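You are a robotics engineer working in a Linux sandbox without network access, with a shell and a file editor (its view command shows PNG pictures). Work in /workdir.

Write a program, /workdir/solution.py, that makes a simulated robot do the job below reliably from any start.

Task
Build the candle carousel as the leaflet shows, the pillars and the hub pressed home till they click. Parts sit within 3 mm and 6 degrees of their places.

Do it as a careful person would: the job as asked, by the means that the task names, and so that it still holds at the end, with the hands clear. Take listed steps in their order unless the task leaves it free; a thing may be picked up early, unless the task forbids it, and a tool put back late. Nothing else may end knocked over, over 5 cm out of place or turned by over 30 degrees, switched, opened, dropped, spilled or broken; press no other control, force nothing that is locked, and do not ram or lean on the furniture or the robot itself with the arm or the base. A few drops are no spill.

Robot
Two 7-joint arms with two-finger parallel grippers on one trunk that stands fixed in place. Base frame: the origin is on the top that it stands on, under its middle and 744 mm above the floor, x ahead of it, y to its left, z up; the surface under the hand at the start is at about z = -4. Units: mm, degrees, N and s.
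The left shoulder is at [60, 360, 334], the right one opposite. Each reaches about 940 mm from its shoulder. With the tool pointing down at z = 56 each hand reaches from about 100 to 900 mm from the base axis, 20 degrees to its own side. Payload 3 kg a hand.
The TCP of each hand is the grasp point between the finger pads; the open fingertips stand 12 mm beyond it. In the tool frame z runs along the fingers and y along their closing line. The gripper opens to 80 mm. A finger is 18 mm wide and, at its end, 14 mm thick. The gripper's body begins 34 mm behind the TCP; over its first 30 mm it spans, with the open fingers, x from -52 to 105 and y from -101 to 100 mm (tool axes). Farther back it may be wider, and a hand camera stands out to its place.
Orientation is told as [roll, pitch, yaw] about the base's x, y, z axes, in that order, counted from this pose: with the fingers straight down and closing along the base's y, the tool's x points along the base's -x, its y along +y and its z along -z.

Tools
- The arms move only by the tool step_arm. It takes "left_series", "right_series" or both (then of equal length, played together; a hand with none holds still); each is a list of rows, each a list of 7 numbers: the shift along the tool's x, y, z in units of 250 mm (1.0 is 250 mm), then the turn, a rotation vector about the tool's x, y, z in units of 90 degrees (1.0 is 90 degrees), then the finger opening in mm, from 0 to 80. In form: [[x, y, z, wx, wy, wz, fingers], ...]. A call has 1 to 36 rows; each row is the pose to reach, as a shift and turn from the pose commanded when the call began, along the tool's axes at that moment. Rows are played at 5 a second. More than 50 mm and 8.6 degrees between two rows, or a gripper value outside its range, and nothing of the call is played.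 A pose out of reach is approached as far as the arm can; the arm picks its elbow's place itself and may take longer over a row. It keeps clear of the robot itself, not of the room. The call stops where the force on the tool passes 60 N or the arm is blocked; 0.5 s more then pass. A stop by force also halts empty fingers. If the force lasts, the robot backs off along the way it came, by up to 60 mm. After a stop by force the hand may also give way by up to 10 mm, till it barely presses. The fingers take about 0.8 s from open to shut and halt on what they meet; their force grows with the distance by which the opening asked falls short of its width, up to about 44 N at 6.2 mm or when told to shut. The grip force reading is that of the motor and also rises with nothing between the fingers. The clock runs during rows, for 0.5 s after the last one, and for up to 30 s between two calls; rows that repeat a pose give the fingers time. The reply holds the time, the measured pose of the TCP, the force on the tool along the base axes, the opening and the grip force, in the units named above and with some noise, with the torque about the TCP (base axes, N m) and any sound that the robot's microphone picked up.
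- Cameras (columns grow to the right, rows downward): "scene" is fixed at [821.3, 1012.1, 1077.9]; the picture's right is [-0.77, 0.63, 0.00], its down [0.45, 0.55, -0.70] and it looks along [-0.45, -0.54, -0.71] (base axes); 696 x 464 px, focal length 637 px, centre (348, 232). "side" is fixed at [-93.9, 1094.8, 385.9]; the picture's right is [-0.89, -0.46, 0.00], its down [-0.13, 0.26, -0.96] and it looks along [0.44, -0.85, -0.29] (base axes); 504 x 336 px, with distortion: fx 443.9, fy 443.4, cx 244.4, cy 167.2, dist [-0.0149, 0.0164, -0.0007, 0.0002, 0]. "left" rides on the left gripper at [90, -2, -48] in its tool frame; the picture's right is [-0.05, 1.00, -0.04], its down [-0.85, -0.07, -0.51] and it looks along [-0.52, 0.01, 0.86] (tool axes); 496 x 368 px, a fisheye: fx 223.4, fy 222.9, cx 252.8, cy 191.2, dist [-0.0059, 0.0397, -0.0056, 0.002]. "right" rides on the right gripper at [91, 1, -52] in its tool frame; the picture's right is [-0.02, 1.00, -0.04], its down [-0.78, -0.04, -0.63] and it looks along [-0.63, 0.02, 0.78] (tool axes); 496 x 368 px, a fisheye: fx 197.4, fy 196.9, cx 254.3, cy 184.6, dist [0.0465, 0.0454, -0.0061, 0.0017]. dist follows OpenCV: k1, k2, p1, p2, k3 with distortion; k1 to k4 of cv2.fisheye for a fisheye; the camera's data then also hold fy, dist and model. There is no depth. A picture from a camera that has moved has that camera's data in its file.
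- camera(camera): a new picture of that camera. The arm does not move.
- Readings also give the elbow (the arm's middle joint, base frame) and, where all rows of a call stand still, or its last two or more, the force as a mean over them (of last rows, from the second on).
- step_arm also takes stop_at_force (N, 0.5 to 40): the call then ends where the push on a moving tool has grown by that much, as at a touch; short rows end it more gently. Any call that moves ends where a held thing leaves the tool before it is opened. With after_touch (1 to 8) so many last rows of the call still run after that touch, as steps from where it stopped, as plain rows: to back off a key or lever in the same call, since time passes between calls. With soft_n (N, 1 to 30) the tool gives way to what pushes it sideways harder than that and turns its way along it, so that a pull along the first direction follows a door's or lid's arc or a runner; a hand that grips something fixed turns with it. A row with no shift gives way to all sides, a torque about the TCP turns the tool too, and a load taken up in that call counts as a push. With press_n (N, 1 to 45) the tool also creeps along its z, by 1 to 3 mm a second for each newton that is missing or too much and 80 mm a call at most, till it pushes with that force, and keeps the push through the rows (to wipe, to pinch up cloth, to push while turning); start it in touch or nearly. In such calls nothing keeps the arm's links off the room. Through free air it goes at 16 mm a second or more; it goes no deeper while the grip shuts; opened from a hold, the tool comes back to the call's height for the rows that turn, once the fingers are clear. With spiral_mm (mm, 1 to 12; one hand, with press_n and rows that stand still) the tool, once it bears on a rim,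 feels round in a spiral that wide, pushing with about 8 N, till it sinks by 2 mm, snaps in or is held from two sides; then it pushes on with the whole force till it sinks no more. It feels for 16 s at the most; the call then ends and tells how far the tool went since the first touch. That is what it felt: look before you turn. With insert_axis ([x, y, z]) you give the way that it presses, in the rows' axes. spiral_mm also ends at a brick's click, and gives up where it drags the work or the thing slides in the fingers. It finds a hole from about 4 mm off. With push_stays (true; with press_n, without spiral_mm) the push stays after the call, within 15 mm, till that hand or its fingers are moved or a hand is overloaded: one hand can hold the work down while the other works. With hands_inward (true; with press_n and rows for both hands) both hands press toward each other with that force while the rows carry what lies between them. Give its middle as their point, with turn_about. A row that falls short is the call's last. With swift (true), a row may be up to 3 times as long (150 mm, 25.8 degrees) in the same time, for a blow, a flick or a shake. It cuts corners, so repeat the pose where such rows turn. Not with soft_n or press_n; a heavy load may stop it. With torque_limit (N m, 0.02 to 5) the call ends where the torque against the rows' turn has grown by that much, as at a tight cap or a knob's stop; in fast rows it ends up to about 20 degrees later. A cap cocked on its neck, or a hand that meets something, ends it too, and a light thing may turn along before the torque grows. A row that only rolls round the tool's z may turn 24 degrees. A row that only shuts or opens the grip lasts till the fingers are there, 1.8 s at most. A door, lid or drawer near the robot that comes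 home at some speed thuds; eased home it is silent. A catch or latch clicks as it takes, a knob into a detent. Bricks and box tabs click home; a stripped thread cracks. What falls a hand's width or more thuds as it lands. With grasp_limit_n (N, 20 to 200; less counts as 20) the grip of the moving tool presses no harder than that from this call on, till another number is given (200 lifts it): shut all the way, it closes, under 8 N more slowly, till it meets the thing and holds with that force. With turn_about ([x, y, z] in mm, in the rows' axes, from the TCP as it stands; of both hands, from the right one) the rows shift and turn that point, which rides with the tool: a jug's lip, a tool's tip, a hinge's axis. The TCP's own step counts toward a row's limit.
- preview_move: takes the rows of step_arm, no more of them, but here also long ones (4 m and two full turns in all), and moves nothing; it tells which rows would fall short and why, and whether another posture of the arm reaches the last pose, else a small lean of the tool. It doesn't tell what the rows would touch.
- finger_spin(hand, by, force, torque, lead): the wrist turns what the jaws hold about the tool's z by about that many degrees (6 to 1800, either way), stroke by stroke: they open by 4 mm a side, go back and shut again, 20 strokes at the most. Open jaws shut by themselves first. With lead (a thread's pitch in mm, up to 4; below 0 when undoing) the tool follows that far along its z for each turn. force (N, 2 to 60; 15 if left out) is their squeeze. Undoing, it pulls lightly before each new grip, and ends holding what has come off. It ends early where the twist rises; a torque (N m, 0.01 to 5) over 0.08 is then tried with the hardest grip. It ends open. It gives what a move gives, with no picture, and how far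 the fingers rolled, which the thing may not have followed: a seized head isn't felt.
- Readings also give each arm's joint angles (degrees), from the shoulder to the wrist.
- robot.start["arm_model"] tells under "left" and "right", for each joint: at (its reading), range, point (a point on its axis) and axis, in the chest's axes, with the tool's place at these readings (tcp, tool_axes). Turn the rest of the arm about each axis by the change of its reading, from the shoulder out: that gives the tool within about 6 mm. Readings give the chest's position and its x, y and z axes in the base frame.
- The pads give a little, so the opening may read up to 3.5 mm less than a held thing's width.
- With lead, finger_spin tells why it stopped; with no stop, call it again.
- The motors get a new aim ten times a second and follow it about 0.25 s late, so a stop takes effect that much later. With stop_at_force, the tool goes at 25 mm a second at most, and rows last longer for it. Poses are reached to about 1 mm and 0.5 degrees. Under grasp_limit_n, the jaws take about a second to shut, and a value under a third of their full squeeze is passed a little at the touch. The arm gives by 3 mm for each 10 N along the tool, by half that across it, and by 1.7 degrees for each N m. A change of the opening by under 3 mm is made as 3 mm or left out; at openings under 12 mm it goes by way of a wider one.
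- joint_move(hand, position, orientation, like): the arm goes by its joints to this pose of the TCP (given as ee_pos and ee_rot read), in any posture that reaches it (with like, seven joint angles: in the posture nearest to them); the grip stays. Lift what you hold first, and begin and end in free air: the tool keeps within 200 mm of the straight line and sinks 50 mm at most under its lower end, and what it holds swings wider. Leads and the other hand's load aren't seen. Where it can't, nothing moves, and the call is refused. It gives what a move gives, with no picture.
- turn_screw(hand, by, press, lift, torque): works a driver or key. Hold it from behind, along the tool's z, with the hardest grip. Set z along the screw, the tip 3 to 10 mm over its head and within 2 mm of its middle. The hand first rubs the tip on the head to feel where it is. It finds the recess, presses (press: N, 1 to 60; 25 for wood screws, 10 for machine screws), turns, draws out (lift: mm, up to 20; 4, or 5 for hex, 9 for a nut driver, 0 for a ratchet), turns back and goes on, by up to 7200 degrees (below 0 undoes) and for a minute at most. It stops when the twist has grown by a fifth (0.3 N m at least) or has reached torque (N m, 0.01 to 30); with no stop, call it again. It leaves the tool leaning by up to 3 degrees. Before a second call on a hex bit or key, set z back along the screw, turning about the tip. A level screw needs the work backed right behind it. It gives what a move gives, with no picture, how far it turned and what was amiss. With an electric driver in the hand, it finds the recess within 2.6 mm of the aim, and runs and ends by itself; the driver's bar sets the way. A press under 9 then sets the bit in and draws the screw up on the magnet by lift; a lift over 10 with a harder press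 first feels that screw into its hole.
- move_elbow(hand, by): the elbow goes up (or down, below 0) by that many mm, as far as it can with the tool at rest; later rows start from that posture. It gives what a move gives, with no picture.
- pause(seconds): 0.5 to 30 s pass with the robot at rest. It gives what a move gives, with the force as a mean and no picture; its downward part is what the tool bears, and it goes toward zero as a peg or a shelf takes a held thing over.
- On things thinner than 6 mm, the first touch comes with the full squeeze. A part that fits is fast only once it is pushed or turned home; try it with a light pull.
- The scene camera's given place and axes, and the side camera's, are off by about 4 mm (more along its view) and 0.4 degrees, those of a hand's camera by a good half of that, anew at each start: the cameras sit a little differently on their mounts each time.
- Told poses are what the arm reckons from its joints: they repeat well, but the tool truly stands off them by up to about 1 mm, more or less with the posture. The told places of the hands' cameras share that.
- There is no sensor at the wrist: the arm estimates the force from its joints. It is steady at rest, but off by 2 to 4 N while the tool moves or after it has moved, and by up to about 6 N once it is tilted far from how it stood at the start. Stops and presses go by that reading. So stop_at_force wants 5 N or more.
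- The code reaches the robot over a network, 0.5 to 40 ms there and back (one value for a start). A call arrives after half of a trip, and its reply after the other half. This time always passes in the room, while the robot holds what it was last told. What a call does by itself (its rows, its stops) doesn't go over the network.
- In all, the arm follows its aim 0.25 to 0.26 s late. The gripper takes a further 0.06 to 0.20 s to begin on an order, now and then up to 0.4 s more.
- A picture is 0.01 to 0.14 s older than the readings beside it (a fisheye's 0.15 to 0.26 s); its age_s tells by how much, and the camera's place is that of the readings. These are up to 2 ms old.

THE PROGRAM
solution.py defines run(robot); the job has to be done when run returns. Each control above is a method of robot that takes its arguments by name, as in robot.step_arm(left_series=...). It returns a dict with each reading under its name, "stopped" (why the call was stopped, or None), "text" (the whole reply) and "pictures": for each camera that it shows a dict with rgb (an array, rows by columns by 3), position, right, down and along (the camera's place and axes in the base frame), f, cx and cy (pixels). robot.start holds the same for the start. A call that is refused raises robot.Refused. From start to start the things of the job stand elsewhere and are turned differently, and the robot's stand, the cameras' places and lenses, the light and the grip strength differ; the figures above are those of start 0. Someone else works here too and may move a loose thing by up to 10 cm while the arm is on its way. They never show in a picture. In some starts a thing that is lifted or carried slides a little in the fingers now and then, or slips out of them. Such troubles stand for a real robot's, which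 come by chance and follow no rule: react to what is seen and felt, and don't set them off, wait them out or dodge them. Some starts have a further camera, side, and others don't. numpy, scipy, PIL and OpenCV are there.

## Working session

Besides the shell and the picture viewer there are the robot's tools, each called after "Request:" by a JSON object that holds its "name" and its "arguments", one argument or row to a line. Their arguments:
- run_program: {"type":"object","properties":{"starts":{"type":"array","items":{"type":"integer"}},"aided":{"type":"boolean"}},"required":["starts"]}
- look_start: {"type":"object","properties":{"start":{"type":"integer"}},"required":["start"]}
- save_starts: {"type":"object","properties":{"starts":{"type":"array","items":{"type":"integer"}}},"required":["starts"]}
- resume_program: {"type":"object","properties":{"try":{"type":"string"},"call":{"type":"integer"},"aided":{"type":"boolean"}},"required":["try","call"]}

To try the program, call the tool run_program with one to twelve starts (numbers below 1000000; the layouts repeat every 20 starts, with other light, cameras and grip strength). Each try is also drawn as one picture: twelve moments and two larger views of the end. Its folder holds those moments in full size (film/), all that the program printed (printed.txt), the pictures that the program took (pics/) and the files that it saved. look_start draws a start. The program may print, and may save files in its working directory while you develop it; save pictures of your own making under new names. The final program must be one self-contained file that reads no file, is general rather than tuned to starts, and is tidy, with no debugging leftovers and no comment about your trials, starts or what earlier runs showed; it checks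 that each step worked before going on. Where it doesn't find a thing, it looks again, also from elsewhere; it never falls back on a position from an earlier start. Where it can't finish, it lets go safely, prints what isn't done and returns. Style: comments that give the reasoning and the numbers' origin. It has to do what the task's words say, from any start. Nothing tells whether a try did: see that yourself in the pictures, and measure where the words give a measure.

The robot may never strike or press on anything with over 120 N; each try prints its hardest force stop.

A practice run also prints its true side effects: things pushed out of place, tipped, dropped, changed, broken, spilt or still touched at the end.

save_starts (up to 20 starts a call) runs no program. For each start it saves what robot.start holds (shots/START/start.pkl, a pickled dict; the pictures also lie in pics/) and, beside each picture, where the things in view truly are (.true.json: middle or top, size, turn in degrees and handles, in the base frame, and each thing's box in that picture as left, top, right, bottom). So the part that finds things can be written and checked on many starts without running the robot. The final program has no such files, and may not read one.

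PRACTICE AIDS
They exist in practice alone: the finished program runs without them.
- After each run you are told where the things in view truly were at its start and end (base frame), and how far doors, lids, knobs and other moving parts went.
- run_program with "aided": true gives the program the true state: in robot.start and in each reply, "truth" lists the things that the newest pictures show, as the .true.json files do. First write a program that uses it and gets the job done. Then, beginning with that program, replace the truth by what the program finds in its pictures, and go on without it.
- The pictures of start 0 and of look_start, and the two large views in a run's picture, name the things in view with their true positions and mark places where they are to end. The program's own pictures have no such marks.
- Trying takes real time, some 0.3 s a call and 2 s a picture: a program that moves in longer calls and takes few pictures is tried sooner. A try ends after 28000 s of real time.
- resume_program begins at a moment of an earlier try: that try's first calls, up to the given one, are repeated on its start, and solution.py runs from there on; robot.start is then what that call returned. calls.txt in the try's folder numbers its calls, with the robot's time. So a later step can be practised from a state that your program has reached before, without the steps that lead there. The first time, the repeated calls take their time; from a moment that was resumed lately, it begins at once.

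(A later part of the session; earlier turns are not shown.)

```bash
cd /workdir/dev && cat x_arm.py e1.py e2.py sheet.py; python t5.py; ls ../v
```

```text
import pickle
np.set_printoptions(suppress=True,precision=2,linewidth=200)
class XArm:
    def __init__(s,robot,name):
        s.r=robot; s.n=name; st=robot.start
        import os
        if 'arm_model' in st: s.chain=Chain(st['arm_model'][name],pose(st['chest position'],np.array(st['chest axes']).T))
        s.take(st); s.g=s.w
    def take(s,o):
        s.o=o; s.T=pose(o[s.n+'_ee_pos'],Rotation.from_euler('xyz',o[s.n+'_ee_rot'],degrees=True).as_matrix()@FINGERS_DOWN)
        s.w=o[s.n+'_gripper_width']; s.F=np.array(o[s.n+'_wrist_force']); s.q=np.array(o[s.n+'_joint angles'])
        extra=[l for l in o['text'].split('\n') if not l.startswith(('left_','right_','chest','clock','left joints','right joints','stops so'))]
        if extra: print('   >>',extra)
        return o
    def go(s,T=None,g=None,v=40,w=8,hold=0,**k):
        T=s.T if T is None else T
        if g is not None: s.g=g
        D=inverse(s.T)@T; rv=turn_of(D[:3,:3])
        n=int(min(36-hold,max(1,np.ceil(norm(D[:3,3])/v),np.ceil(norm(rv)/w))))
        rows=[[*map(float,D[:3,3]*t/250),*map(float,rv*t/90),float(s.g)] for t in list(np.arange(1,n+1)/n)+[1]*hold]
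        return s.take(s.r.step_arm(**{s.n+'_series':rows},**k))
    def jm(s,T):
        Q=s.chain.postures(T)
        if not Q: print('no IK',T[:3,3]); return False
        try:
            t0=s.o['clock']
            s.take(s.r.joint_move(hand=s.n,position=T[:3,3].tolist(),orientation=Rotation.from_matrix(T[:3,:3]@FINGERS_DOWN).as_euler('xyz',degrees=True).tolist(),like=Q[0].tolist()))
            print('jm',s.n,T[:3,3],'err',s.T[:3,3]-T[:3,3],'dq',(s.q-Q[0]).round(0),'q',s.q,'t',round(s.o['clock']-t0,1)); return True
        except s.r.Refused as e: print('refused',e); return False
    def pic(s):
        s.take(s.r.pause(seconds=0.5))
        o=s.r.camera(camera=s.n); s.co=o; p=o['pictures'][s.n]; p['tool']=s.T; p['w']=s.w; p['truth']=o.get('truth'); return p
def run(robot):
    L=XArm(robot,'left'); R=XArm(robot,'right'); log=[]
    tr=robot.start['truth']
    G=lambda n,i=0:[t for t in tr if t['name']==n][i]
    CAM=vec(88,0,-52)
    def watch(a,sign):
        Rw=tool_axes(90*sign,-55); a.jm(pose(vec(420,-sign*130,330)-Rw@CAM,Rw))
    def show(a,b,tag,sign,pts):
        for i,(d,yaw,tilt) in enumerate(pts):
            Rm=tool_axes(yaw,tilt); a.go(pose(vec(420,0,330)-Rm[:,2]*d,Rm)); p=b.pic(); a.take(b.o); log.append((f'{tag}_show{i}',p,a.T,a.w))
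    def do(a,b,tag,xy,z,yaw,tilt,sign,pts,g=45):
        T=pose(vec(*xy,z),tool_axes(yaw,tilt)); a.go(g=g)
        if not a.jm(pose(vec(*xy,max(z+80,230)),T[:3,:3])): return
        a.go(shifted(T,UP*45)); log.append((tag+'_hover',a.pic(),a.T,a.w))
        for k in range(3):
            a.go(T,v=15); print('err',a.T[:3,3]-T[:3,3],turn_of(a.T[:3,:3]@T[:3,:3].T),a.F)
        log.append((tag+'_at',a.pic(),a.T,a.w))
        a.go(g=0); print(tag,'width',a.w,a.F,a.o[a.n+'_gripper_force']); a.go(shifted(T,UP*40),v=10)
        H=pose(vec(*xy,max(z+220,260)),T[:3,:3]); a.go(H); log.append((tag+'_held',a.pic(),a.T,a.w)); print(a.w)
        W=pose(vec(420,sign*90,470),tool_axes(pts[0][1],0)); a.jm(W)
        show(a,b,tag,sign,pts); print([t for t in b.co['truth'] if t['centre'][2]>200])
        a.go(W); a.jm(H); a.go(shifted(T,UP*30)); a.go(shifted(T,UP*30)); a.go(T,v=5,stop_at_force=8); a.go(g=g); a.go(H); pickle.dump(log,open('log.pkl','wb'))
    R.go(shifted(R.T,vec(-100,-100,80))); L.go(shifted(L.T,vec(0,0,80)))
    watch(R,1)
    t=G('fir tree'); 
    for n,dz in (('wooden bell',22),('toadstool',30),('fir tree',28)):
        t=G(n); do(L,R,n,t['centre'][:2],t['foot_top_z'][0]+dz,-20,22,1,[(25,-90,0),(25,-90,-40)])
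    t=G('carousel disc'); do(L,R,'disc',t['centre'][:2],t['foot_top_z'][0]+26,0,20,1,[(25,-90,18),(25,-90,-30)],g=36)
    t=G('small red candle',0); do(L,R,'candle',t['centre'][:2],t['foot_top_z'][0]+50,0,20,1,[(35,-90,18),(35,-90,-20)],g=30)
    t=G('spindle'); do(L,R,'spindle',t['centre'][:2],t['foot_top_z'][1]-15,0,0,1,[(150,-90,0),(170,-90,-20)])
    L.jm(pose(vec(420,350,400),tool_axes(0,0))); R.jm(pose(vec(420,-300,400),tool_axes(0,0)))
    watch(L,-1); R.jm(pose(vec(420,-430,250),tool_axes(0,15))); p=R.pic(); tr=p['truth']; log.append(('tray',p,R.T,R.w)); print(tr)
    t=G('three-armed crown'); c=vec(*t['centre'])
    t=G('vane',3); c=vec(*t['centre'])-polar(24,t['yaw']); do(R,L,'vane',c[:2],t['foot_top_z'][1]-6,t['yaw'],0,-1,[(15,90,0),(15,75,0),(15,90,-40)],g=30)

    print(' '*3000)
def run(robot):
    L=XArm(robot,'left'); R=XArm(robot,'right'); log=[]
    CAM=vec(88,0,-52); tr=[]
    def shot(a,tag):
        p=a.pic(); log.append((tag,p,a.T,a.w)); tr.extend(p['truth'])
    G=lambda n:[t for t in tr if t['name']==n][0]
    def camat(a,c,yaw,tilt):
        Rm=tool_axes(yaw,tilt); return a.jm(pose(c-Rm@CAM,Rm))
    home={L:pose((400,300,400),tool_axes(0,20)),R:pose((400,-300,400),tool_axes(0,20))}
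    for a in (L,R): a.go(home[a])
    for a in (L,R): shot(a,a.n+'_survey')
    b=vec(*G('carousel base')['centre'][:2],0)
    c=vec(*G('spindle')['centre'][:2],0)+vec(-120,100,0)
    for i,(d,t) in enumerate(((vec(-70,-110,330),15),(vec(70,0,330),35),(vec(-70,110,330),15))):
        camat(L,c+d,0,t); shot(L,f'left_tray{i}')
    c=vec(*G('three-armed crown')['centre'][:2],0)+vec(-60,-70,0)
    for i,(d,t) in enumerate(((vec(-50,-70,250),15),(vec(50,0,250),35),(vec(-50,70,250),15))):
        camat(R,c+d,0,t); shot(R,f'right_tray{i}')
    for a in (R,L):
        h=bearing(b-a.chain.shoulder)
        for i,(yaw,tilt,z,g) in enumerate(((-90,0,100,80),(0,40,130,50),(0,0,70,20),(90,0,100,80))):
            if a.g!=g: a.go(g=g)
            a.jm(pose(b+polar(15,h+yaw,z),tool_axes(h+yaw,tilt))); shot(a,f'{a.n}_cal{i}')
        if a is R: a.jm(pose((400,-450,400),tool_axes(0,20)))
    pickle.dump(log,open('log.pkl','wb'))
    print(' '*3000)
import sys
from PIL import Image, ImageDraw
def sheet(files,out,cols=3,scale=1.0,rot=False):
    ims=[Image.open(f).convert('RGB') for f in files]
    w,h=int(ims[0].width*scale),int(ims[0].height*scale)
    W=Image.new('RGB',(w*cols,h*((len(ims)+cols-1)//cols)))
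    for i,(f,m) in enumerate(zip(files,ims)):
        if rot: m=m.rotate(180)
        m=m.resize((w,h),Image.LANCZOS); ImageDraw.Draw(m).text((3,3),f.split('/')[-1],fill=(255,255,0))
        W.paste(m,((i%cols)*w,(i//cols)*h))
    W.save(out)
if __name__=='__main__':
    a=sys.argv[1:]; sheet(a[4:],a[0],int(a[1]),float(a[2]),a[3]=='1')
0 right [0.25 1.67 3.43] [1.14 1.99 3.56] [-0.43 -0.01  0.15] [0.08 0.02 4.5 ] 0.3 1.0009 0.5 [0. 0. 0.]
0 left [-1.28  0.38  4.2 ] [-0.59  0.75  3.67] [-0.32  0.08  0.39] [-0.69  0.18  4.73] 0.3 1.0007 0.5 [0. 0. 0.]
1 right [ 2.75  2.   -1.7 ] [ 3.52  1.78 -2.2 ] [-0.29  0.01 -0.11] [ 0.08 -0.83  4.27] 0.1 1.0046 0.5 [0. 0. 0.]
1 left [0.75 1.63 0.77] [1.64 1.8  0.15] [-0.33  0.27  0.35] [ 0.07 -0.19  4.22] 0.1 1.0015 0.5 [0. 0. 0.]
2 right [1.88 2.03 3.67] [2.79 2.08 3.25] [-0.33 -0.05 -0.1 ] [-1.02 -0.16  5.89] 0.3 0.9931 0.5 [0. 0. 0.]
3 right [ 1.35 -1.2   5.1 ] [ 2.1  -1.23  4.58] [-0.33  0.05 -0.02] [-0.07 -0.18  3.69] 0.6 1.0072 0.5 [0. 0. 0.]
3 left [ 0.4 -0.5  0.3] [ 1.57 -0.37  2.29] [-0.92  0.09  0.24] [-0.11 -0.16  3.64] 0.5 0.9944 0.5 [0. 0. 0.]
5 right [-2.7  -1.5   7.35] [-1.99 -0.9   7.18] [-0.5  -0.22  0.06] [0.49 0.39 4.13] -0.3 0.9983 0.5 [0. 0. 0.]
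6 right [1.44 0.3  1.32] [ 2.53 -0.25  1.25] [-0.45  0.33  0.01] [0.12 0.16 5.56] -0.4 0.9967 0.5 [0.   0.   0.01]
7 right [-2.1  3.   1.2] [-1.27  2.38  0.82] [-0.42  0.33 -0.16] [-0.44  0.05  5.93] -0.5 0.9977 0.5 [0. 0. 0.]
7 left [ 1.29  1.44 -1.62] [ 2.02  0.11 -1.51] [-0.55  0.41 -0.3 ] [-0.42  0.65  3.97] -0.1 0.9993 0.5 [0. 0. 0.]
8 right [3.41 1.24 0.79] [4.05 0.97 0.45] [-0.32  0.08 -0.28] [0.02 0.63 5.73] -0.6 0.9893 0.5 [0. 0. 0.]
8 left [-5.4   1.4   6.65] [-4.8   1.08  7.72] [-0.35  0.17 -0.21] [-0.19  0.31  4.68] -0.1 0.9893 0.5 [0. 0. 0.]
9 right [ 0.85 -0.35  1.65] [ 1.77 -0.19  3.04] [-0.73 -0.15 -0.01] [-1.27 -0.94  5.34] -0.2 0.9909 0.5 [0. 0. 0.]
12 right [ 3.65 -1.37  2.23] [ 4.4  -1.51  1.65] [-0.29  0.06 -0.06] [ 0.12 -0.78  4.79] 0.4 1.0028 0.5 [0. 0. 0.]
12 left [-1.12  1.72  1.05] [-0.21  0.29  2.03] [-0.86  0.39 -0.5 ] [ 0.82 -0.15  5.64] 1.0 0.9882 0.5 [0. 0. 0.]
19 right [-0.66  3.12  4.44] [-0.33  2.46  5.53] [-0.25  0.23 -0.38] [-0.39  0.07  3.5 ] 0.1 1.0001 0.5 [0. 0. 0.]
a.png
b.png
c.png
d.png
e.png
leaf.png
lefts.png
rights.png
scenes0.png
scenes1.png
scenes2.png
scenes3.png
```

View /workdir/start0/pics/000_scene.png

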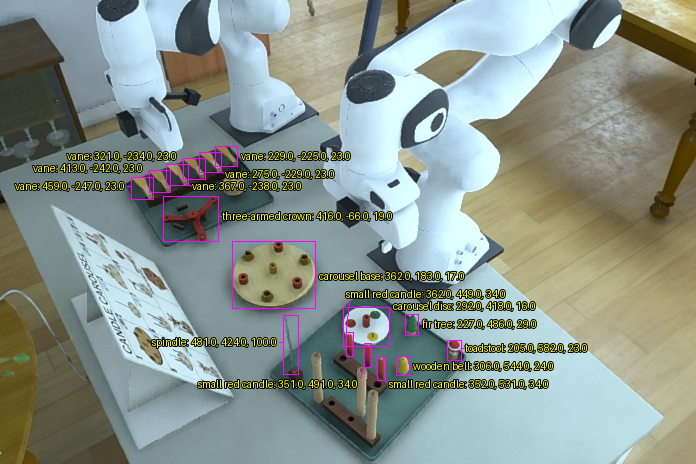

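View /workdir/v/a.png

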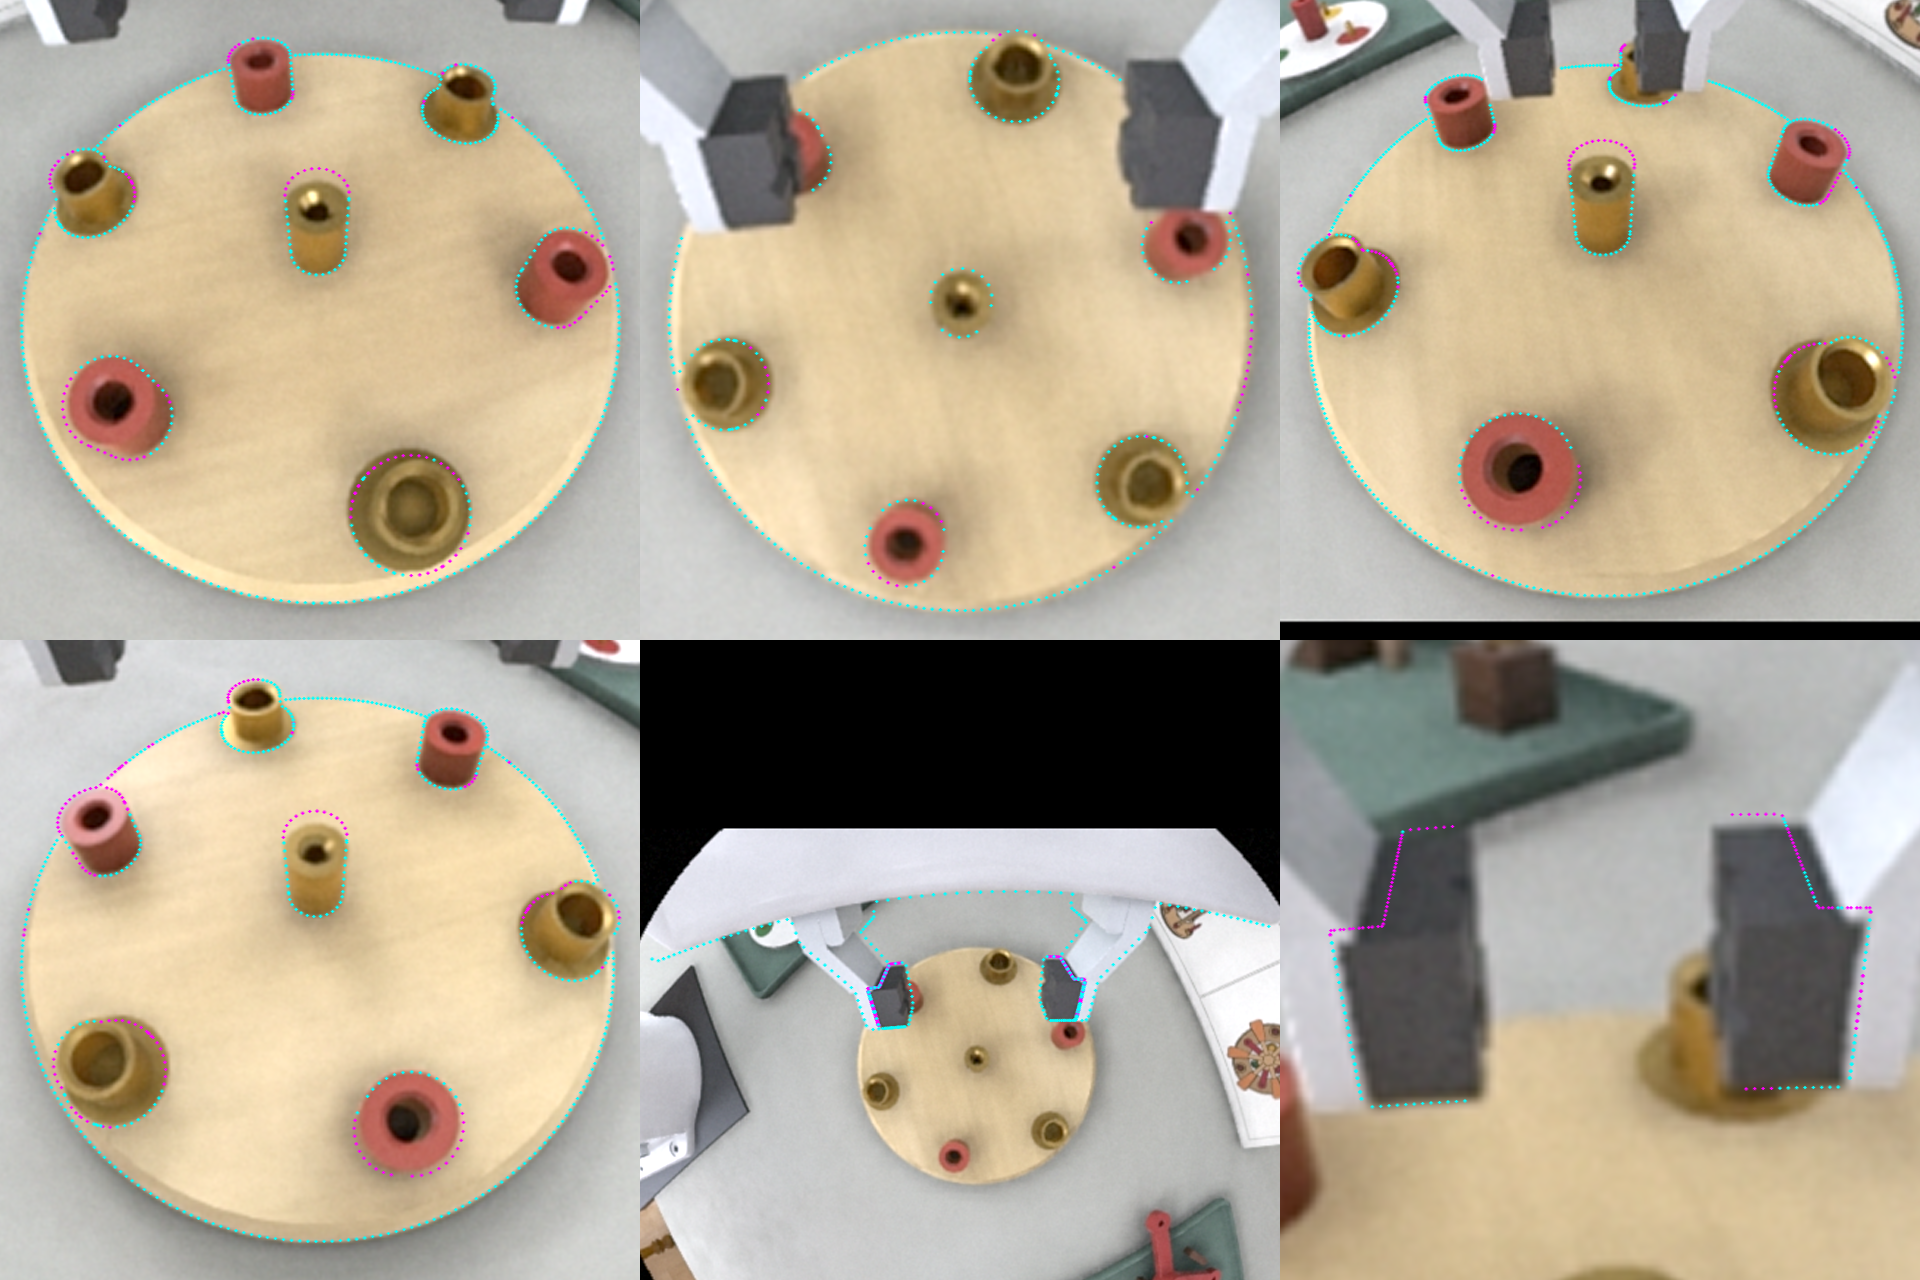

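View /workdir/v/leaf.png

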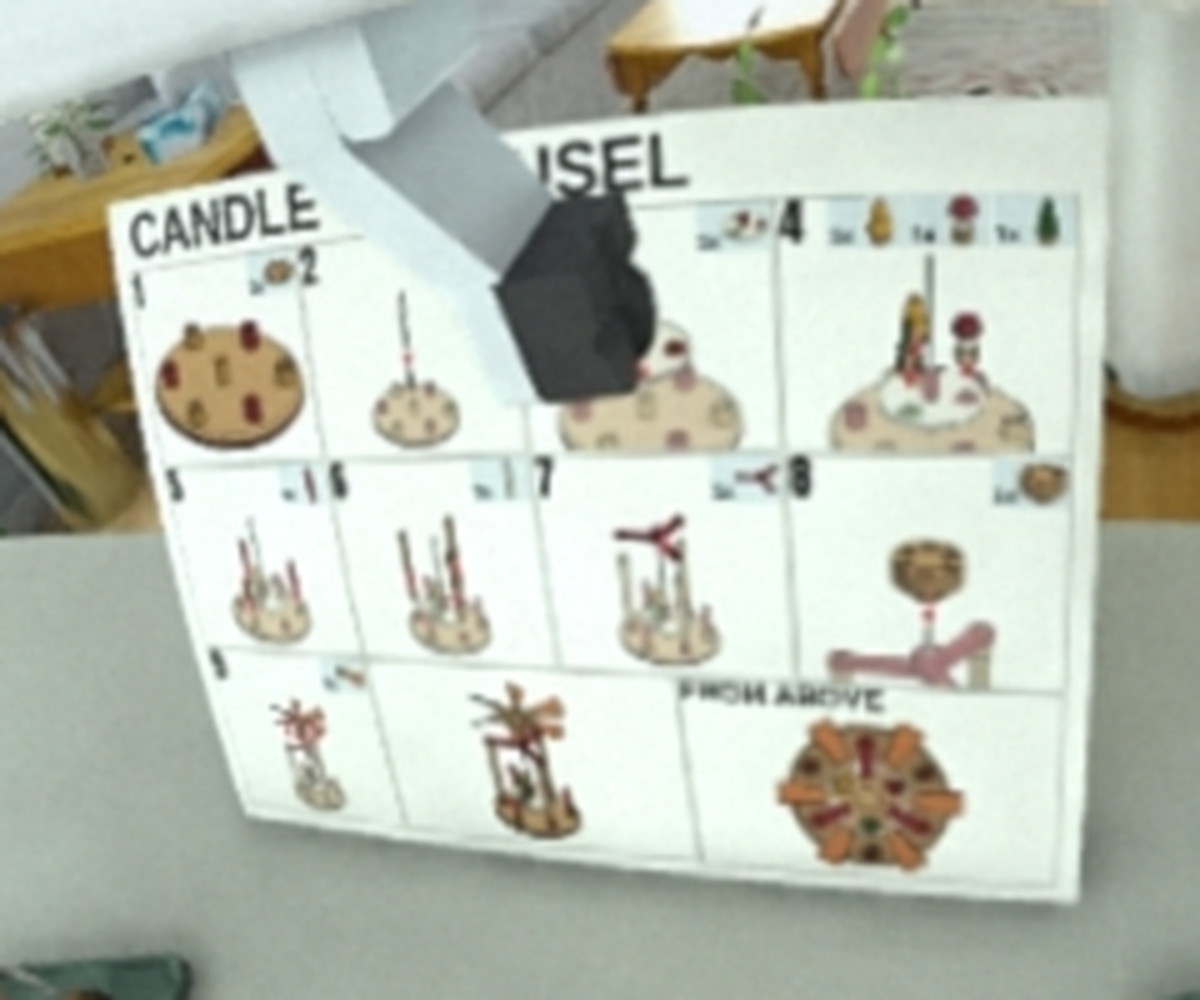

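```bash
cd /workdir/dev && cat > bundle.py <<'EOF'
from lab import *
from scipy.spatial import cKDTree
def dpoints(line,T,mk,dims,keys,spacing):
    "derivative of the outline's local points wrt dims"
    v=line.view; sh=mk(dims); eye=apply(inverse(T),v.eye); sp=spacing*max(norm(eye-sh.middle),60)/v.camera.focal[0]
    out=[]
    for k in keys:
        d=dict(dims); d[k]+=1e-3
        P=mk(d).creases(eye,sp)[0]; dist,i=cKDTree(P).query(line.points); D=(P[i]-line.points)/1e-3; D[dist>0.01]=0; out.append(D)
    return np.array(out)
def cached(fn):
    C={}
    def g(d):
        k=tuple(sorted(d.items()))
        if k not in C: C[k]=fn(d)
        return C[k]
    return g
def djac(line,T,D):
    r=line.misses(T); P=line.points; J=[]
    for d in D:
        line.points=P+0.01*d; J.append((line.misses(T)-r)/0.01)
    line.points=P
    return np.array(J).T
def schur(blocks,nd,prior=0.05):
    "blocks: (r,w,Jx,Jd,x)"
    H=np.eye(nd)*prior; g=np.zeros(nd); keep=[]
    for r,w,Jx,Jd,x in blocks:
        A=Jx.T@(w[:,None]*Jx)+np.eye(len(x)); B=Jx.T@(w[:,None]*Jd); a=Jx.T@(w*r)+x; Ai=np.linalg.inv(A)
        H+=Jd.T@(w[:,None]*Jd)-B.T@Ai@B; g+=Jd.T@(w*r)-B.T@Ai@a; keep.append((Ai,B,a))
    dd=-np.linalg.solve(H,g)
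    return dd,[-Ai@(a+B@dd) for Ai,B,a in keep],np.sqrt(np.diag(np.linalg.inv(H)))
EOF
cat > t6.py <<'EOF'
import lab
from bundle import *
B=dict(h=18.5,rt=90,hb=15,ha=9,R=93,pr=70,cr=76,sr=10.4,sh=36.5,br=8,bh=43,cu=9.5,ch=34,dr=14,dh=1.5)
def bs(d):
    solids = turned("wood", [(d['R'], d['ha']), (d['R'], d['hb']), (d['rt'], d['h'])])
    solids += rod("brass", d['br'], d['h'], d['bh'])
    for k in range(3):
        solids += rod("red", d['sr'], d['h'], d['sh'], polar(d['pr'], 90 + 120 * k))
        solids += rod("brass", d['dr'], d['h'], d['h'] + d['dh'], polar(d['cr'], 30 + 120 * k))
        solids += rod("brass", d['cu'], d['h'], d['ch'], polar(d['cr'], 30 + 120 * k))
    return solids
Pd=dict(t=9.7,x=8.7,z0=-4.7,z1=12,c=2.0)
def fs(d,w):
    lab.PAD.update(d); return finger_shape(w)
DS=[]
for s in STARTS:
    log=pickle.load(open(f'../runs/006_start{s}/log.pkl','rb')); W={t:w for t,p,T,w in log}
    V=loadrun(f'../runs/006_start{s}/log.pkl')
    for h in ('right','left'):
        if h=='left' and s in (2,5,6,9,19): continue
        vs=[V[f'{h}_cal{i}'] for i in range(4)]; cam=vs[0].camera; t=truth(vs[0],'carousel base')[0]; sc=t['size'][0]/186
        for i,v in enumerate(vs): v.w=W[f'{h}_cal{i}']; v.hand=fs(Pd,v.w)
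        find_pads(cam,[V[h+'_survey']]); T,size=calibrate(cam,vs,Shape(bs(B),sc),tpose(t),0.003)
        lead=inverse(cam.told)@cam.mount; doubt=vec(2.5,2.5,2.5,.25,.25,.25,1,1,.4,3,.002)
        DS.append(dict(vs=vs,cam=cam,sc=sc,G=tpose(t),doubt=doubt,x=np.r_[lead[:3,3],turn_of(lead[:3,:3]),T[:3,3]-tpose(t)[:3,3],wrap(bearing(T[:3,0])-t['yaw']),0]/doubt,n=(s,h)))
bk=[k for k in B if k!='R']; pk=['t','x','z0','z1']
for it,reach in enumerate((4,3,3,2,2,2)):
    blocks=[]
    for D in DS:
        cam=D['cam']
        def settle(x):
            c=x*D['doubt']; cam.mount=cam.told@pose(c[:3],turn(c[3:6])); T=pose(D['G'][:3,3]+c[6:9],turn(UP*c[9])@D['G'][:3,:3]); return T,T@np.diag([1+c[10]]*3+[1])
        T,G=settle(D['x']); mk=cached(lambda d:Shape(bs(d),D['sc'])); L=[];P=[];Jd=[]
        for v in D['vs']:
            v.hand=fs(Pd,v.w); l=Outline(v,mk(B),T); l.find_edges(G,reach); L.append(l); J=djac(l,G,dpoints(l,T,mk,B,bk,2.5)); Jd.append(np.c_[J,np.zeros((len(J),len(pk)))])
        for v in D['vs']:
            l=pad_outline(v); l.find_edges(v.tool,reach); P.append(l); J=djac(l,v.tool,dpoints(l,v.tool,lambda d:fs(d,v.w),Pd,pk,1.5)); Jd.append(np.c_[np.zeros((len(J),len(bk))),J])
        def mis(x):
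            T,G=settle(x); return np.concatenate([l.misses(G) for l in L]+[l.misses(l.view.tool) for l in P])
        x=D['x']; Jx=np.array([(mis(x+.01*e)-mis(x))/.01 for e in np.eye(len(x))]).T; r=mis(x)
        w=np.concatenate([l.trust for l in L+P])/(1+(r/(reach/3))**2)**2*0.5; blocks.append((r,w,Jx,np.vstack(Jd),x)); D['L']=L;D['P']=P;D['T']=G
    dd,dx,sd=schur(blocks,len(bk)+len(pk))
    for k,d in zip(bk,dd): B[k]+=d
    for k,d in zip(pk,dd[len(bk):]): Pd[k]+=d
    for D,d in zip(DS,dx): D['x']=D['x']+d
    print(it,'rms',np.sqrt(sum((b[1]*b[0]**2).sum() for b in blocks)/sum(b[1].sum() for b in blocks)))
print({k:round(float(v),2) for k,v in {**B,**Pd}.items()},sd)
X=np.array([D['x']*D['doubt'] for D in DS]); X[:,10]*=100; print(X.mean(0),X.std(0))
D=DS[0]; save([overlay(l.view,[(l,D['T'])],600) for l in D['L'][2:3]]+[overlay(l.view,[(l,l.view.tool)],600) for l in D['P'][1:3]],'../v/a.png',3)
EOF
time python t6.py
```

```text
0 rms 0.5850054679722061
1 rms 0.3943594295989872
2 rms 0.3254954279498286
3 rms 0.25608593826777754
4 rms 0.24763747178138404
5 rms 0.24382483158508592
{'h': 21.14, 'rt': 87.65, 'hb': 15.86, 'ha': 13.74, 'R': 93.0, 'pr': 68.74, 'cr': 74.46, 'sr': 10.56, 'sh': 37.49, 'br': 8.19, 'bh': 43.2, 'cu': 9.71, 'ch': 35.47, 'dr': 14.23, 'dh': 0.96, 't': 9.44, 'x': 8.65, 'z0': -5.86, 'z1': 10.98, 'c': 2.0} [0.13 0.08 0.13 0.32 0.03 0.03 0.02 0.13 0.03 0.15 0.05 0.14 0.02 0.09 0.02 0.04 0.08 0.08]
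[ 0.79 -0.55  1.12 -0.06  0.1  -0.03 -0.17  0.    0.    0.04 -0.08] [1.25 1.49 2.99 0.14 0.14 0.19 0.5  0.35 0.35 0.46 0.11]
real	0m52.757s
user	1m2.912s
sys	0m0.595s
```

View /workdir/v/a.png

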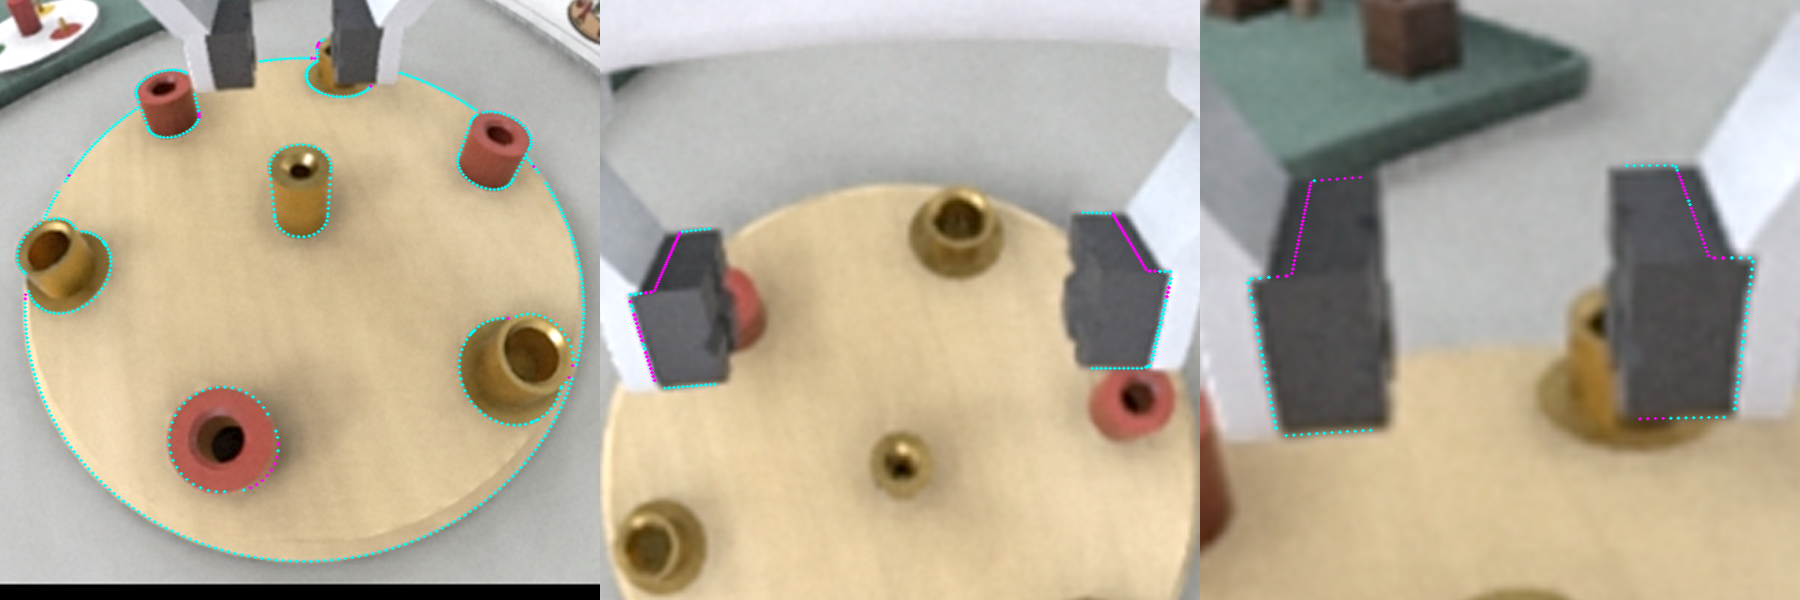

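```bash
cd /workdir/dev
cat > t7.py <<'EOF'
from lab import *
log=pickle.load(open('../runs/005_start4/log.pkl','rb'))
def crop(p,pt,half,size=380):
    c=Camera(p,np.eye(4)); F=camera_pose(p); z=unit(pt-F[:3,3]); x=unit(np.cross(z,UP)); y=np.cross(z,x)
    g=np.linspace(-half,half,size); P=pt+g[None,:,None]*x+g[:,None,None]*y
    px=c.pixels(apply(inverse(F),P)).astype(np.float32); im=cv2.remap(p['rgb'],px,None,cv2.INTER_CUBIC).astype(float)
    im=(255*np.clip(im/np.percentile(im,99),0,1)**.7).astype(np.uint8)[:,:,::-1].copy()
    for t in np.arange(-half//10*10,half,10):
        u=int((t+half)/2/half*size); cv2.line(im,(u,0),(u,6),(0,255,255)); cv2.line(im,(0,u),(6,u),(0,255,255))
    return im
ims=[]
for tag,p,T,w in log:
    if 'show' in tag:
        d,h={'spindle':(170,40),'disc':(15,60),'vane':(10,75),'candle':(20,45)}.get(tag.split('_')[0],(5,40))
        ims.append(crop(p,apply(T,(0,0,d)),h))
print([t for t,*_ in log]); save(ims,'../v/a.png',5)
s=pickle.load(open('../shots/4/start.pkl','rb')); import json
for t in json.load(open(glob.glob('../shots/4/pics/*scene*.true.json')[0])): print(t)
EOF
python t7.py
```

```text
['wooden bell_hover', 'wooden bell_at', 'wooden bell_held', 'wooden bell_show0', 'wooden bell_show1', 'toadstool_hover', 'toadstool_at', 'toadstool_held', 'toadstool_show0', 'toadstool_show1', 'fir tree_hover', 'fir tree_at', 'fir tree_held', 'fir tree_show0', 'fir tree_show1', 'disc_hover', 'disc_at', 'disc_held', 'disc_show0', 'disc_show1', 'candle_hover', 'candle_at', 'candle_held', 'candle_show0', 'candle_show1', 'spindle_hover', 'spindle_at', 'spindle_held', 'spindle_show0', 'spindle_show1', 'tray', 'vane_hover', 'vane_at', 'vane_held', 'vane_show0', 'vane_show1', 'vane_show2']
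time_s
things
```

View /workdir/v/a.png

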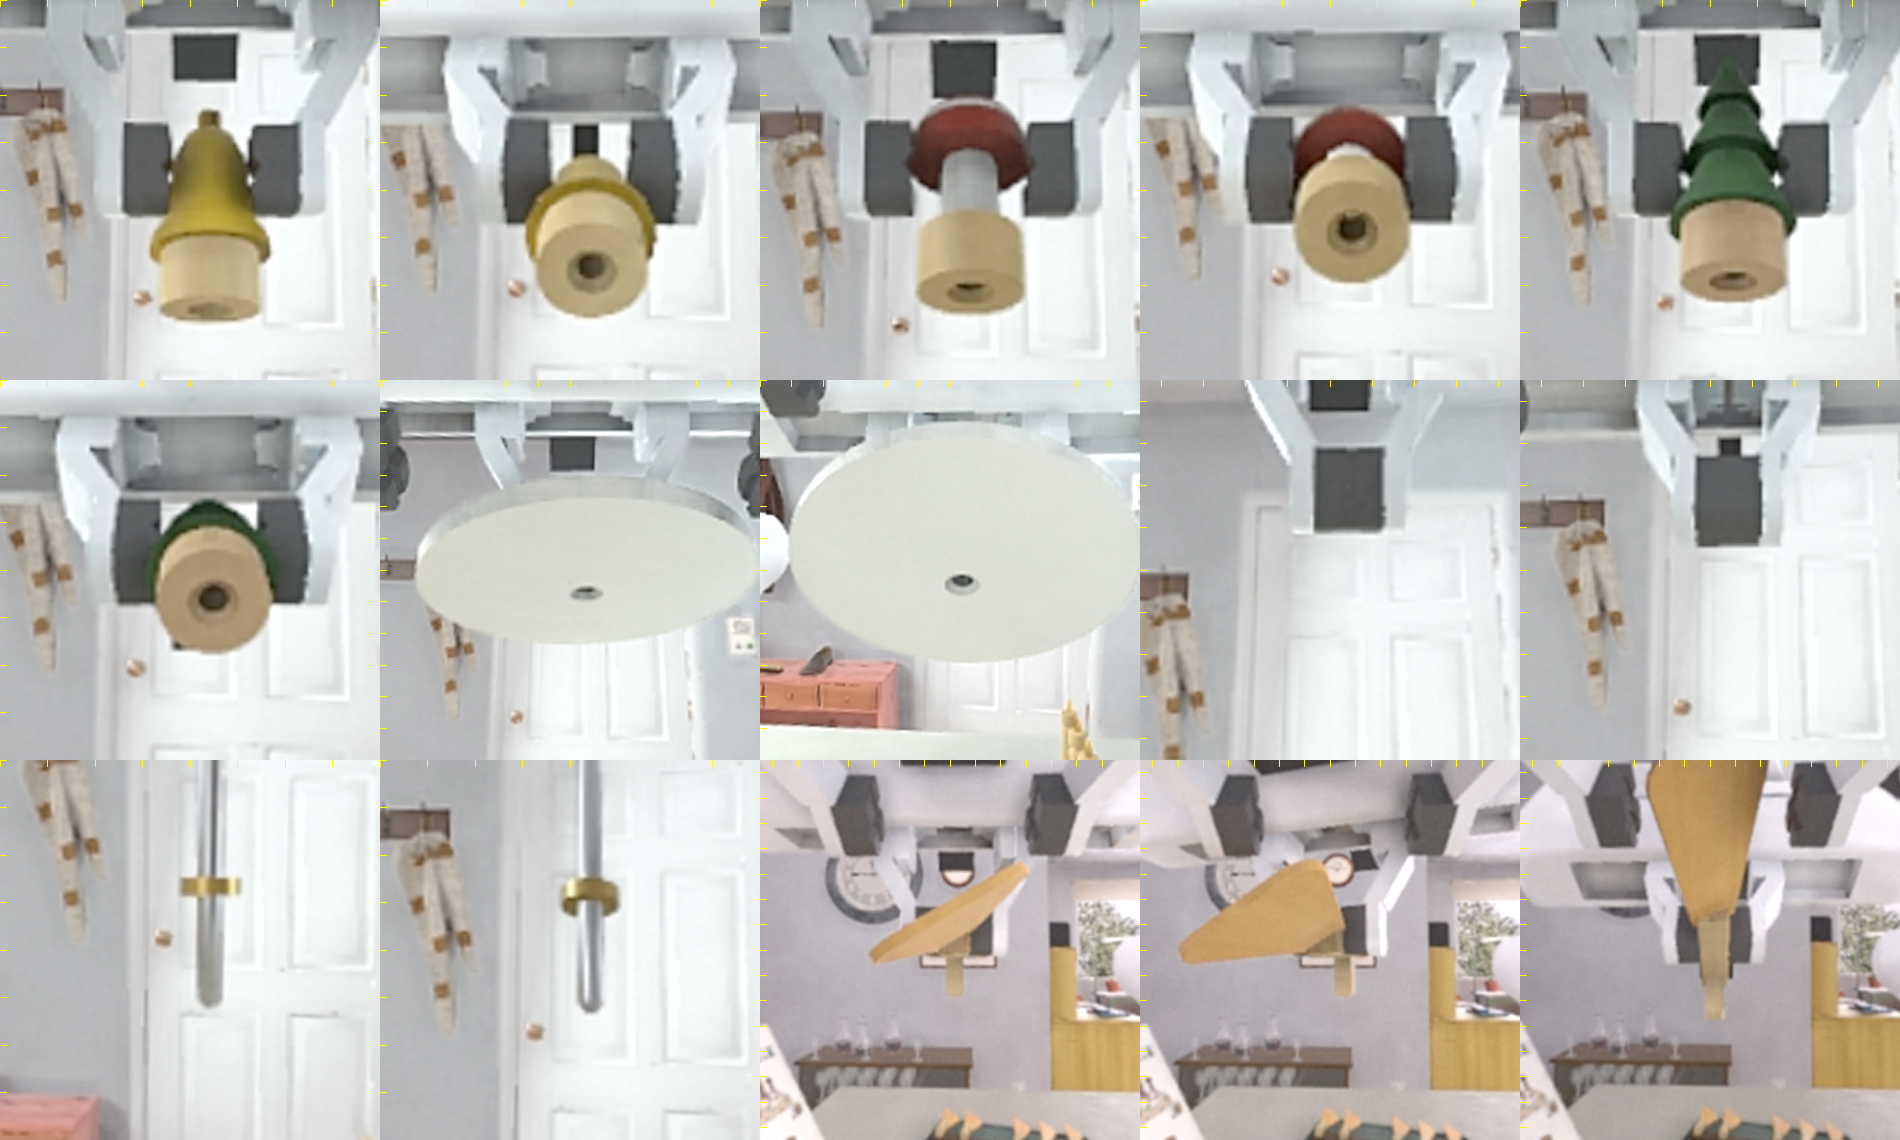

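```bash
cd /workdir/dev && ls ../runs/003_start0/pics | grep -v json | tr '\n' ' '; P=../runs/003_start0/pics; python sheet.py ../v/a.png 3 1.3 1 $P/053*.png $P/059*.png $P/062*.png $P/066*.png $P/069*.png $P/073*.png $P/076*.png $P/080*.png; python -c "
import json,glob
for s in (0,4):
  for t in json.load(open(glob.glob(f'../shots/{s}/pics/*scene*.true.json')[0]))['things']: print({k:v for k,v in t.items() if k!='box'})"
```

```text
000_left.png 000_right.png 000_scene.png 000_side.png 006_left.png 009_left.png 013_left.png 016_left.png 019_left.png 023_left.png 026_left.png 030_left.png 033_left.png 036_left.png 040_left.png 045_left.png 048_left.png 053_left.png 059_right.png 062_right.png 066_right.png 069_right.png 073_right.png 076_right.png 080_right.png {'name': 'carousel base', 'centre': [362.0, 183.0, 17.0], 'size': [185.0, 185.0, 43.0], 'yaw': -105.0, 'tilt': 0, 'foot_top_z': [-4.0, 39.0]}
{'name': 'spindle', 'centre': [481.0, 424.0, 100.0], 'size': [13.0, 13.0, 199.0], 'yaw': -81.0, 'tilt': 3, 'foot_top_z': [0.0, 200.0]}
{'name': 'carousel disc', 'centre': [292.0, 418.0, 16.0], 'size': [96.0, 96.0, 31.0], 'yaw': -76.0, 'tilt': 0, 'foot_top_z': [1.0, 32.0]}
{'name': 'fir tree', 'centre': [227.0, 486.0, 29.0], 'size': [25.0, 25.0, 57.0], 'yaw': -48.0, 'tilt': 0, 'foot_top_z': [1.0, 58.0]}
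{'name': 'toadstool', 'centre': [205.0, 582.0, 23.0], 'size': [26.0, 26.0, 44.0], 'yaw': 109.0, 'tilt': 0, 'foot_top_z': [1.0, 45.0]}
{'name': 'wooden bell', 'centre': [306.0, 544.0, 24.0], 'size': [26.0, 26.0, 46.0], 'yaw': 148.0, 'tilt': 0, 'foot_top_z': [1.0, 47.0]}
{'name': 'three-armed crown', 'centre': [416.0, -66.0, 19.0], 'size': [124.0, 140.0, 19.0], 'yaw': 76.0, 'tilt': 7, 'foot_top_z': [0.0, 37.0]}
{'name': 'vane', 'centre': [229.0, -225.0, 23.0], 'size': [92.0, 32.0, 33.0], 'yaw': -95.0, 'tilt': 2, 'foot_top_z': [6.0, 41.0]}
{'name': 'vane', 'centre': [275.0, -229.0, 23.0], 'size': [92.0, 32.0, 33.0], 'yaw': -95.0, 'tilt': 2, 'foot_top_z': [6.0, 41.0]}
{'name': 'vane', 'centre': [321.0, -234.0, 23.0], 'size': [92.0, 32.0, 33.0], 'yaw': -95.0, 'tilt': 2, 'foot_top_z': [6.0, 41.0]}
{'name': 'vane', 'centre': [367.0, -238.0, 23.0], 'size': [92.0, 32.0, 33.0], 'yaw': -95.0, 'tilt': 2, 'foot_top_z': [6.0, 41.0]}
{'name': 'vane', 'centre': [413.0, -242.0, 23.0], 'size': [92.0, 32.0, 33.0], 'yaw': -95.0, 'tilt': 2, 'foot_top_z': [6.0, 41.0]}
{'name': 'vane', 'centre': [459.0, -247.0, 23.0], 'size': [92.0, 32.0, 33.0], 'yaw': -95.0, 'tilt': 2, 'foot_top_z': [6.0, 41.0]}
{'name': 'small red candle', 'centre': [352.0, 531.0, 34.0], 'size': [13.0, 13.0, 67.0], 'yaw': -41.0, 'tilt': 0, 'foot_top_z': [1.0, 68.0]}
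{'name': 'small red candle', 'centre': [351.0, 491.0, 34.0], 'size': [13.0, 13.0, 67.0], 'yaw': -1.0, 'tilt': 0, 'foot_top_z': [1.0, 68.0]}
{'name': 'small red candle', 'centre': [362.0, 449.0, 34.0], 'size': [13.0, 13.0, 67.0], 'yaw': 20.0, 'tilt': 0, 'foot_top_z': [1.0, 68.0]}
{'name': 'carousel base', 'centre': [349.0, -104.0, 18.0], 'size': [186.0, 186.0, 43.0], 'yaw': -54.0, 'tilt': 0, 'foot_top_z': [-3.0, 40.0]}
{'name': 'spindle', 'centre': [510.0, 120.0, 102.0], 'size': [13.0, 13.0, 200.0], 'yaw': -94.0, 'tilt': 2, 'foot_top_z': [2.0, 202.0]}
{'name': 'carousel disc', 'centre': [329.0, 153.0, 18.0], 'size': [97.0, 97.0, 32.0], 'yaw': -173.0, 'tilt': 0, 'foot_top_z': [2.0, 33.0]}
{'name': 'fir tree', 'centre': [362.0, 276.0, 31.0], 'size': [25.0, 25.0, 58.0], 'yaw': 59.0, 'tilt': 0, 'foot_top_z': [2.0, 60.0]}
{'name': 'toadstool', 'centre': [314.0, 224.0, 24.0], 'size': [26.0, 26.0, 45.0], 'yaw': -159.0, 'tilt': 0, 'foot_top_z': [2.0, 46.0]}
{'name': 'wooden bell', 'centre': [303.0, 300.0, 25.0], 'size': [26.0, 26.0, 47.0], 'yaw': 143.0, 'tilt': 0, 'foot_top_z': [2.0, 48.0]}
{'name': 'three-armed crown', 'centre': [437.0, -325.0, 19.0], 'size': [125.0, 141.0, 20.0], 'yaw': 143.0, 'tilt': 0, 'foot_top_z': [9.0, 29.0]}
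{'name': 'vane', 'centre': [219.0, -476.0, 25.0], 'size': [92.0, 32.0, 33.0], 'yaw': -105.0, 'tilt': 2, 'foot_top_z': [7.0, 42.0]}
{'name': 'vane', 'centre': [264.0, -488.0, 25.0], 'size': [92.0, 32.0, 33.0], 'yaw': -105.0, 'tilt': 2, 'foot_top_z': [7.0, 42.0]}
{'name': 'vane', 'centre': [309.0, -500.0, 25.0], 'size': [92.0, 32.0, 33.0], 'yaw': -105.0, 'tilt': 2, 'foot_top_z': [7.0, 42.0]}
{'name': 'vane', 'centre': [354.0, -512.0, 25.0], 'size': [92.0, 32.0, 33.0], 'yaw': -105.0, 'tilt': 2, 'foot_top_z': [7.0, 42.0]}
{'name': 'vane', 'centre': [399.0, -524.0, 25.0], 'size': [92.0, 32.0, 33.0], 'yaw': -105.0, 'tilt': 2, 'foot_top_z': [7.0, 42.0]}
{'name': 'vane', 'centre': [444.0, -537.0, 25.0], 'size': [92.0, 32.0, 33.0], 'yaw': -105.0, 'tilt': 2, 'foot_top_z': [7.0, 42.0]}
{'name': 'small red candle', 'centre': [448.0, 241.0, 36.0], 'size': [13.0, 13.0, 68.0], 'yaw': 105.0, 'tilt': 0, 'foot_top_z': [2.0, 70.0]}
{'name': 'small red candle', 'centre': [425.0, 215.0, 36.0], 'size': [13.0, 13.0, 68.0], 'yaw': 123.0, 'tilt': 0, 'foot_top_z': [2.0, 70.0]}
{'name': 'small red candle', 'centre': [437.0, 147.0, 36.0], 'size': [13.0, 13.0, 68.0], 'yaw': 17.0, 'tilt': 0, 'foot_top_z': [2.0, 70.0]}
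```

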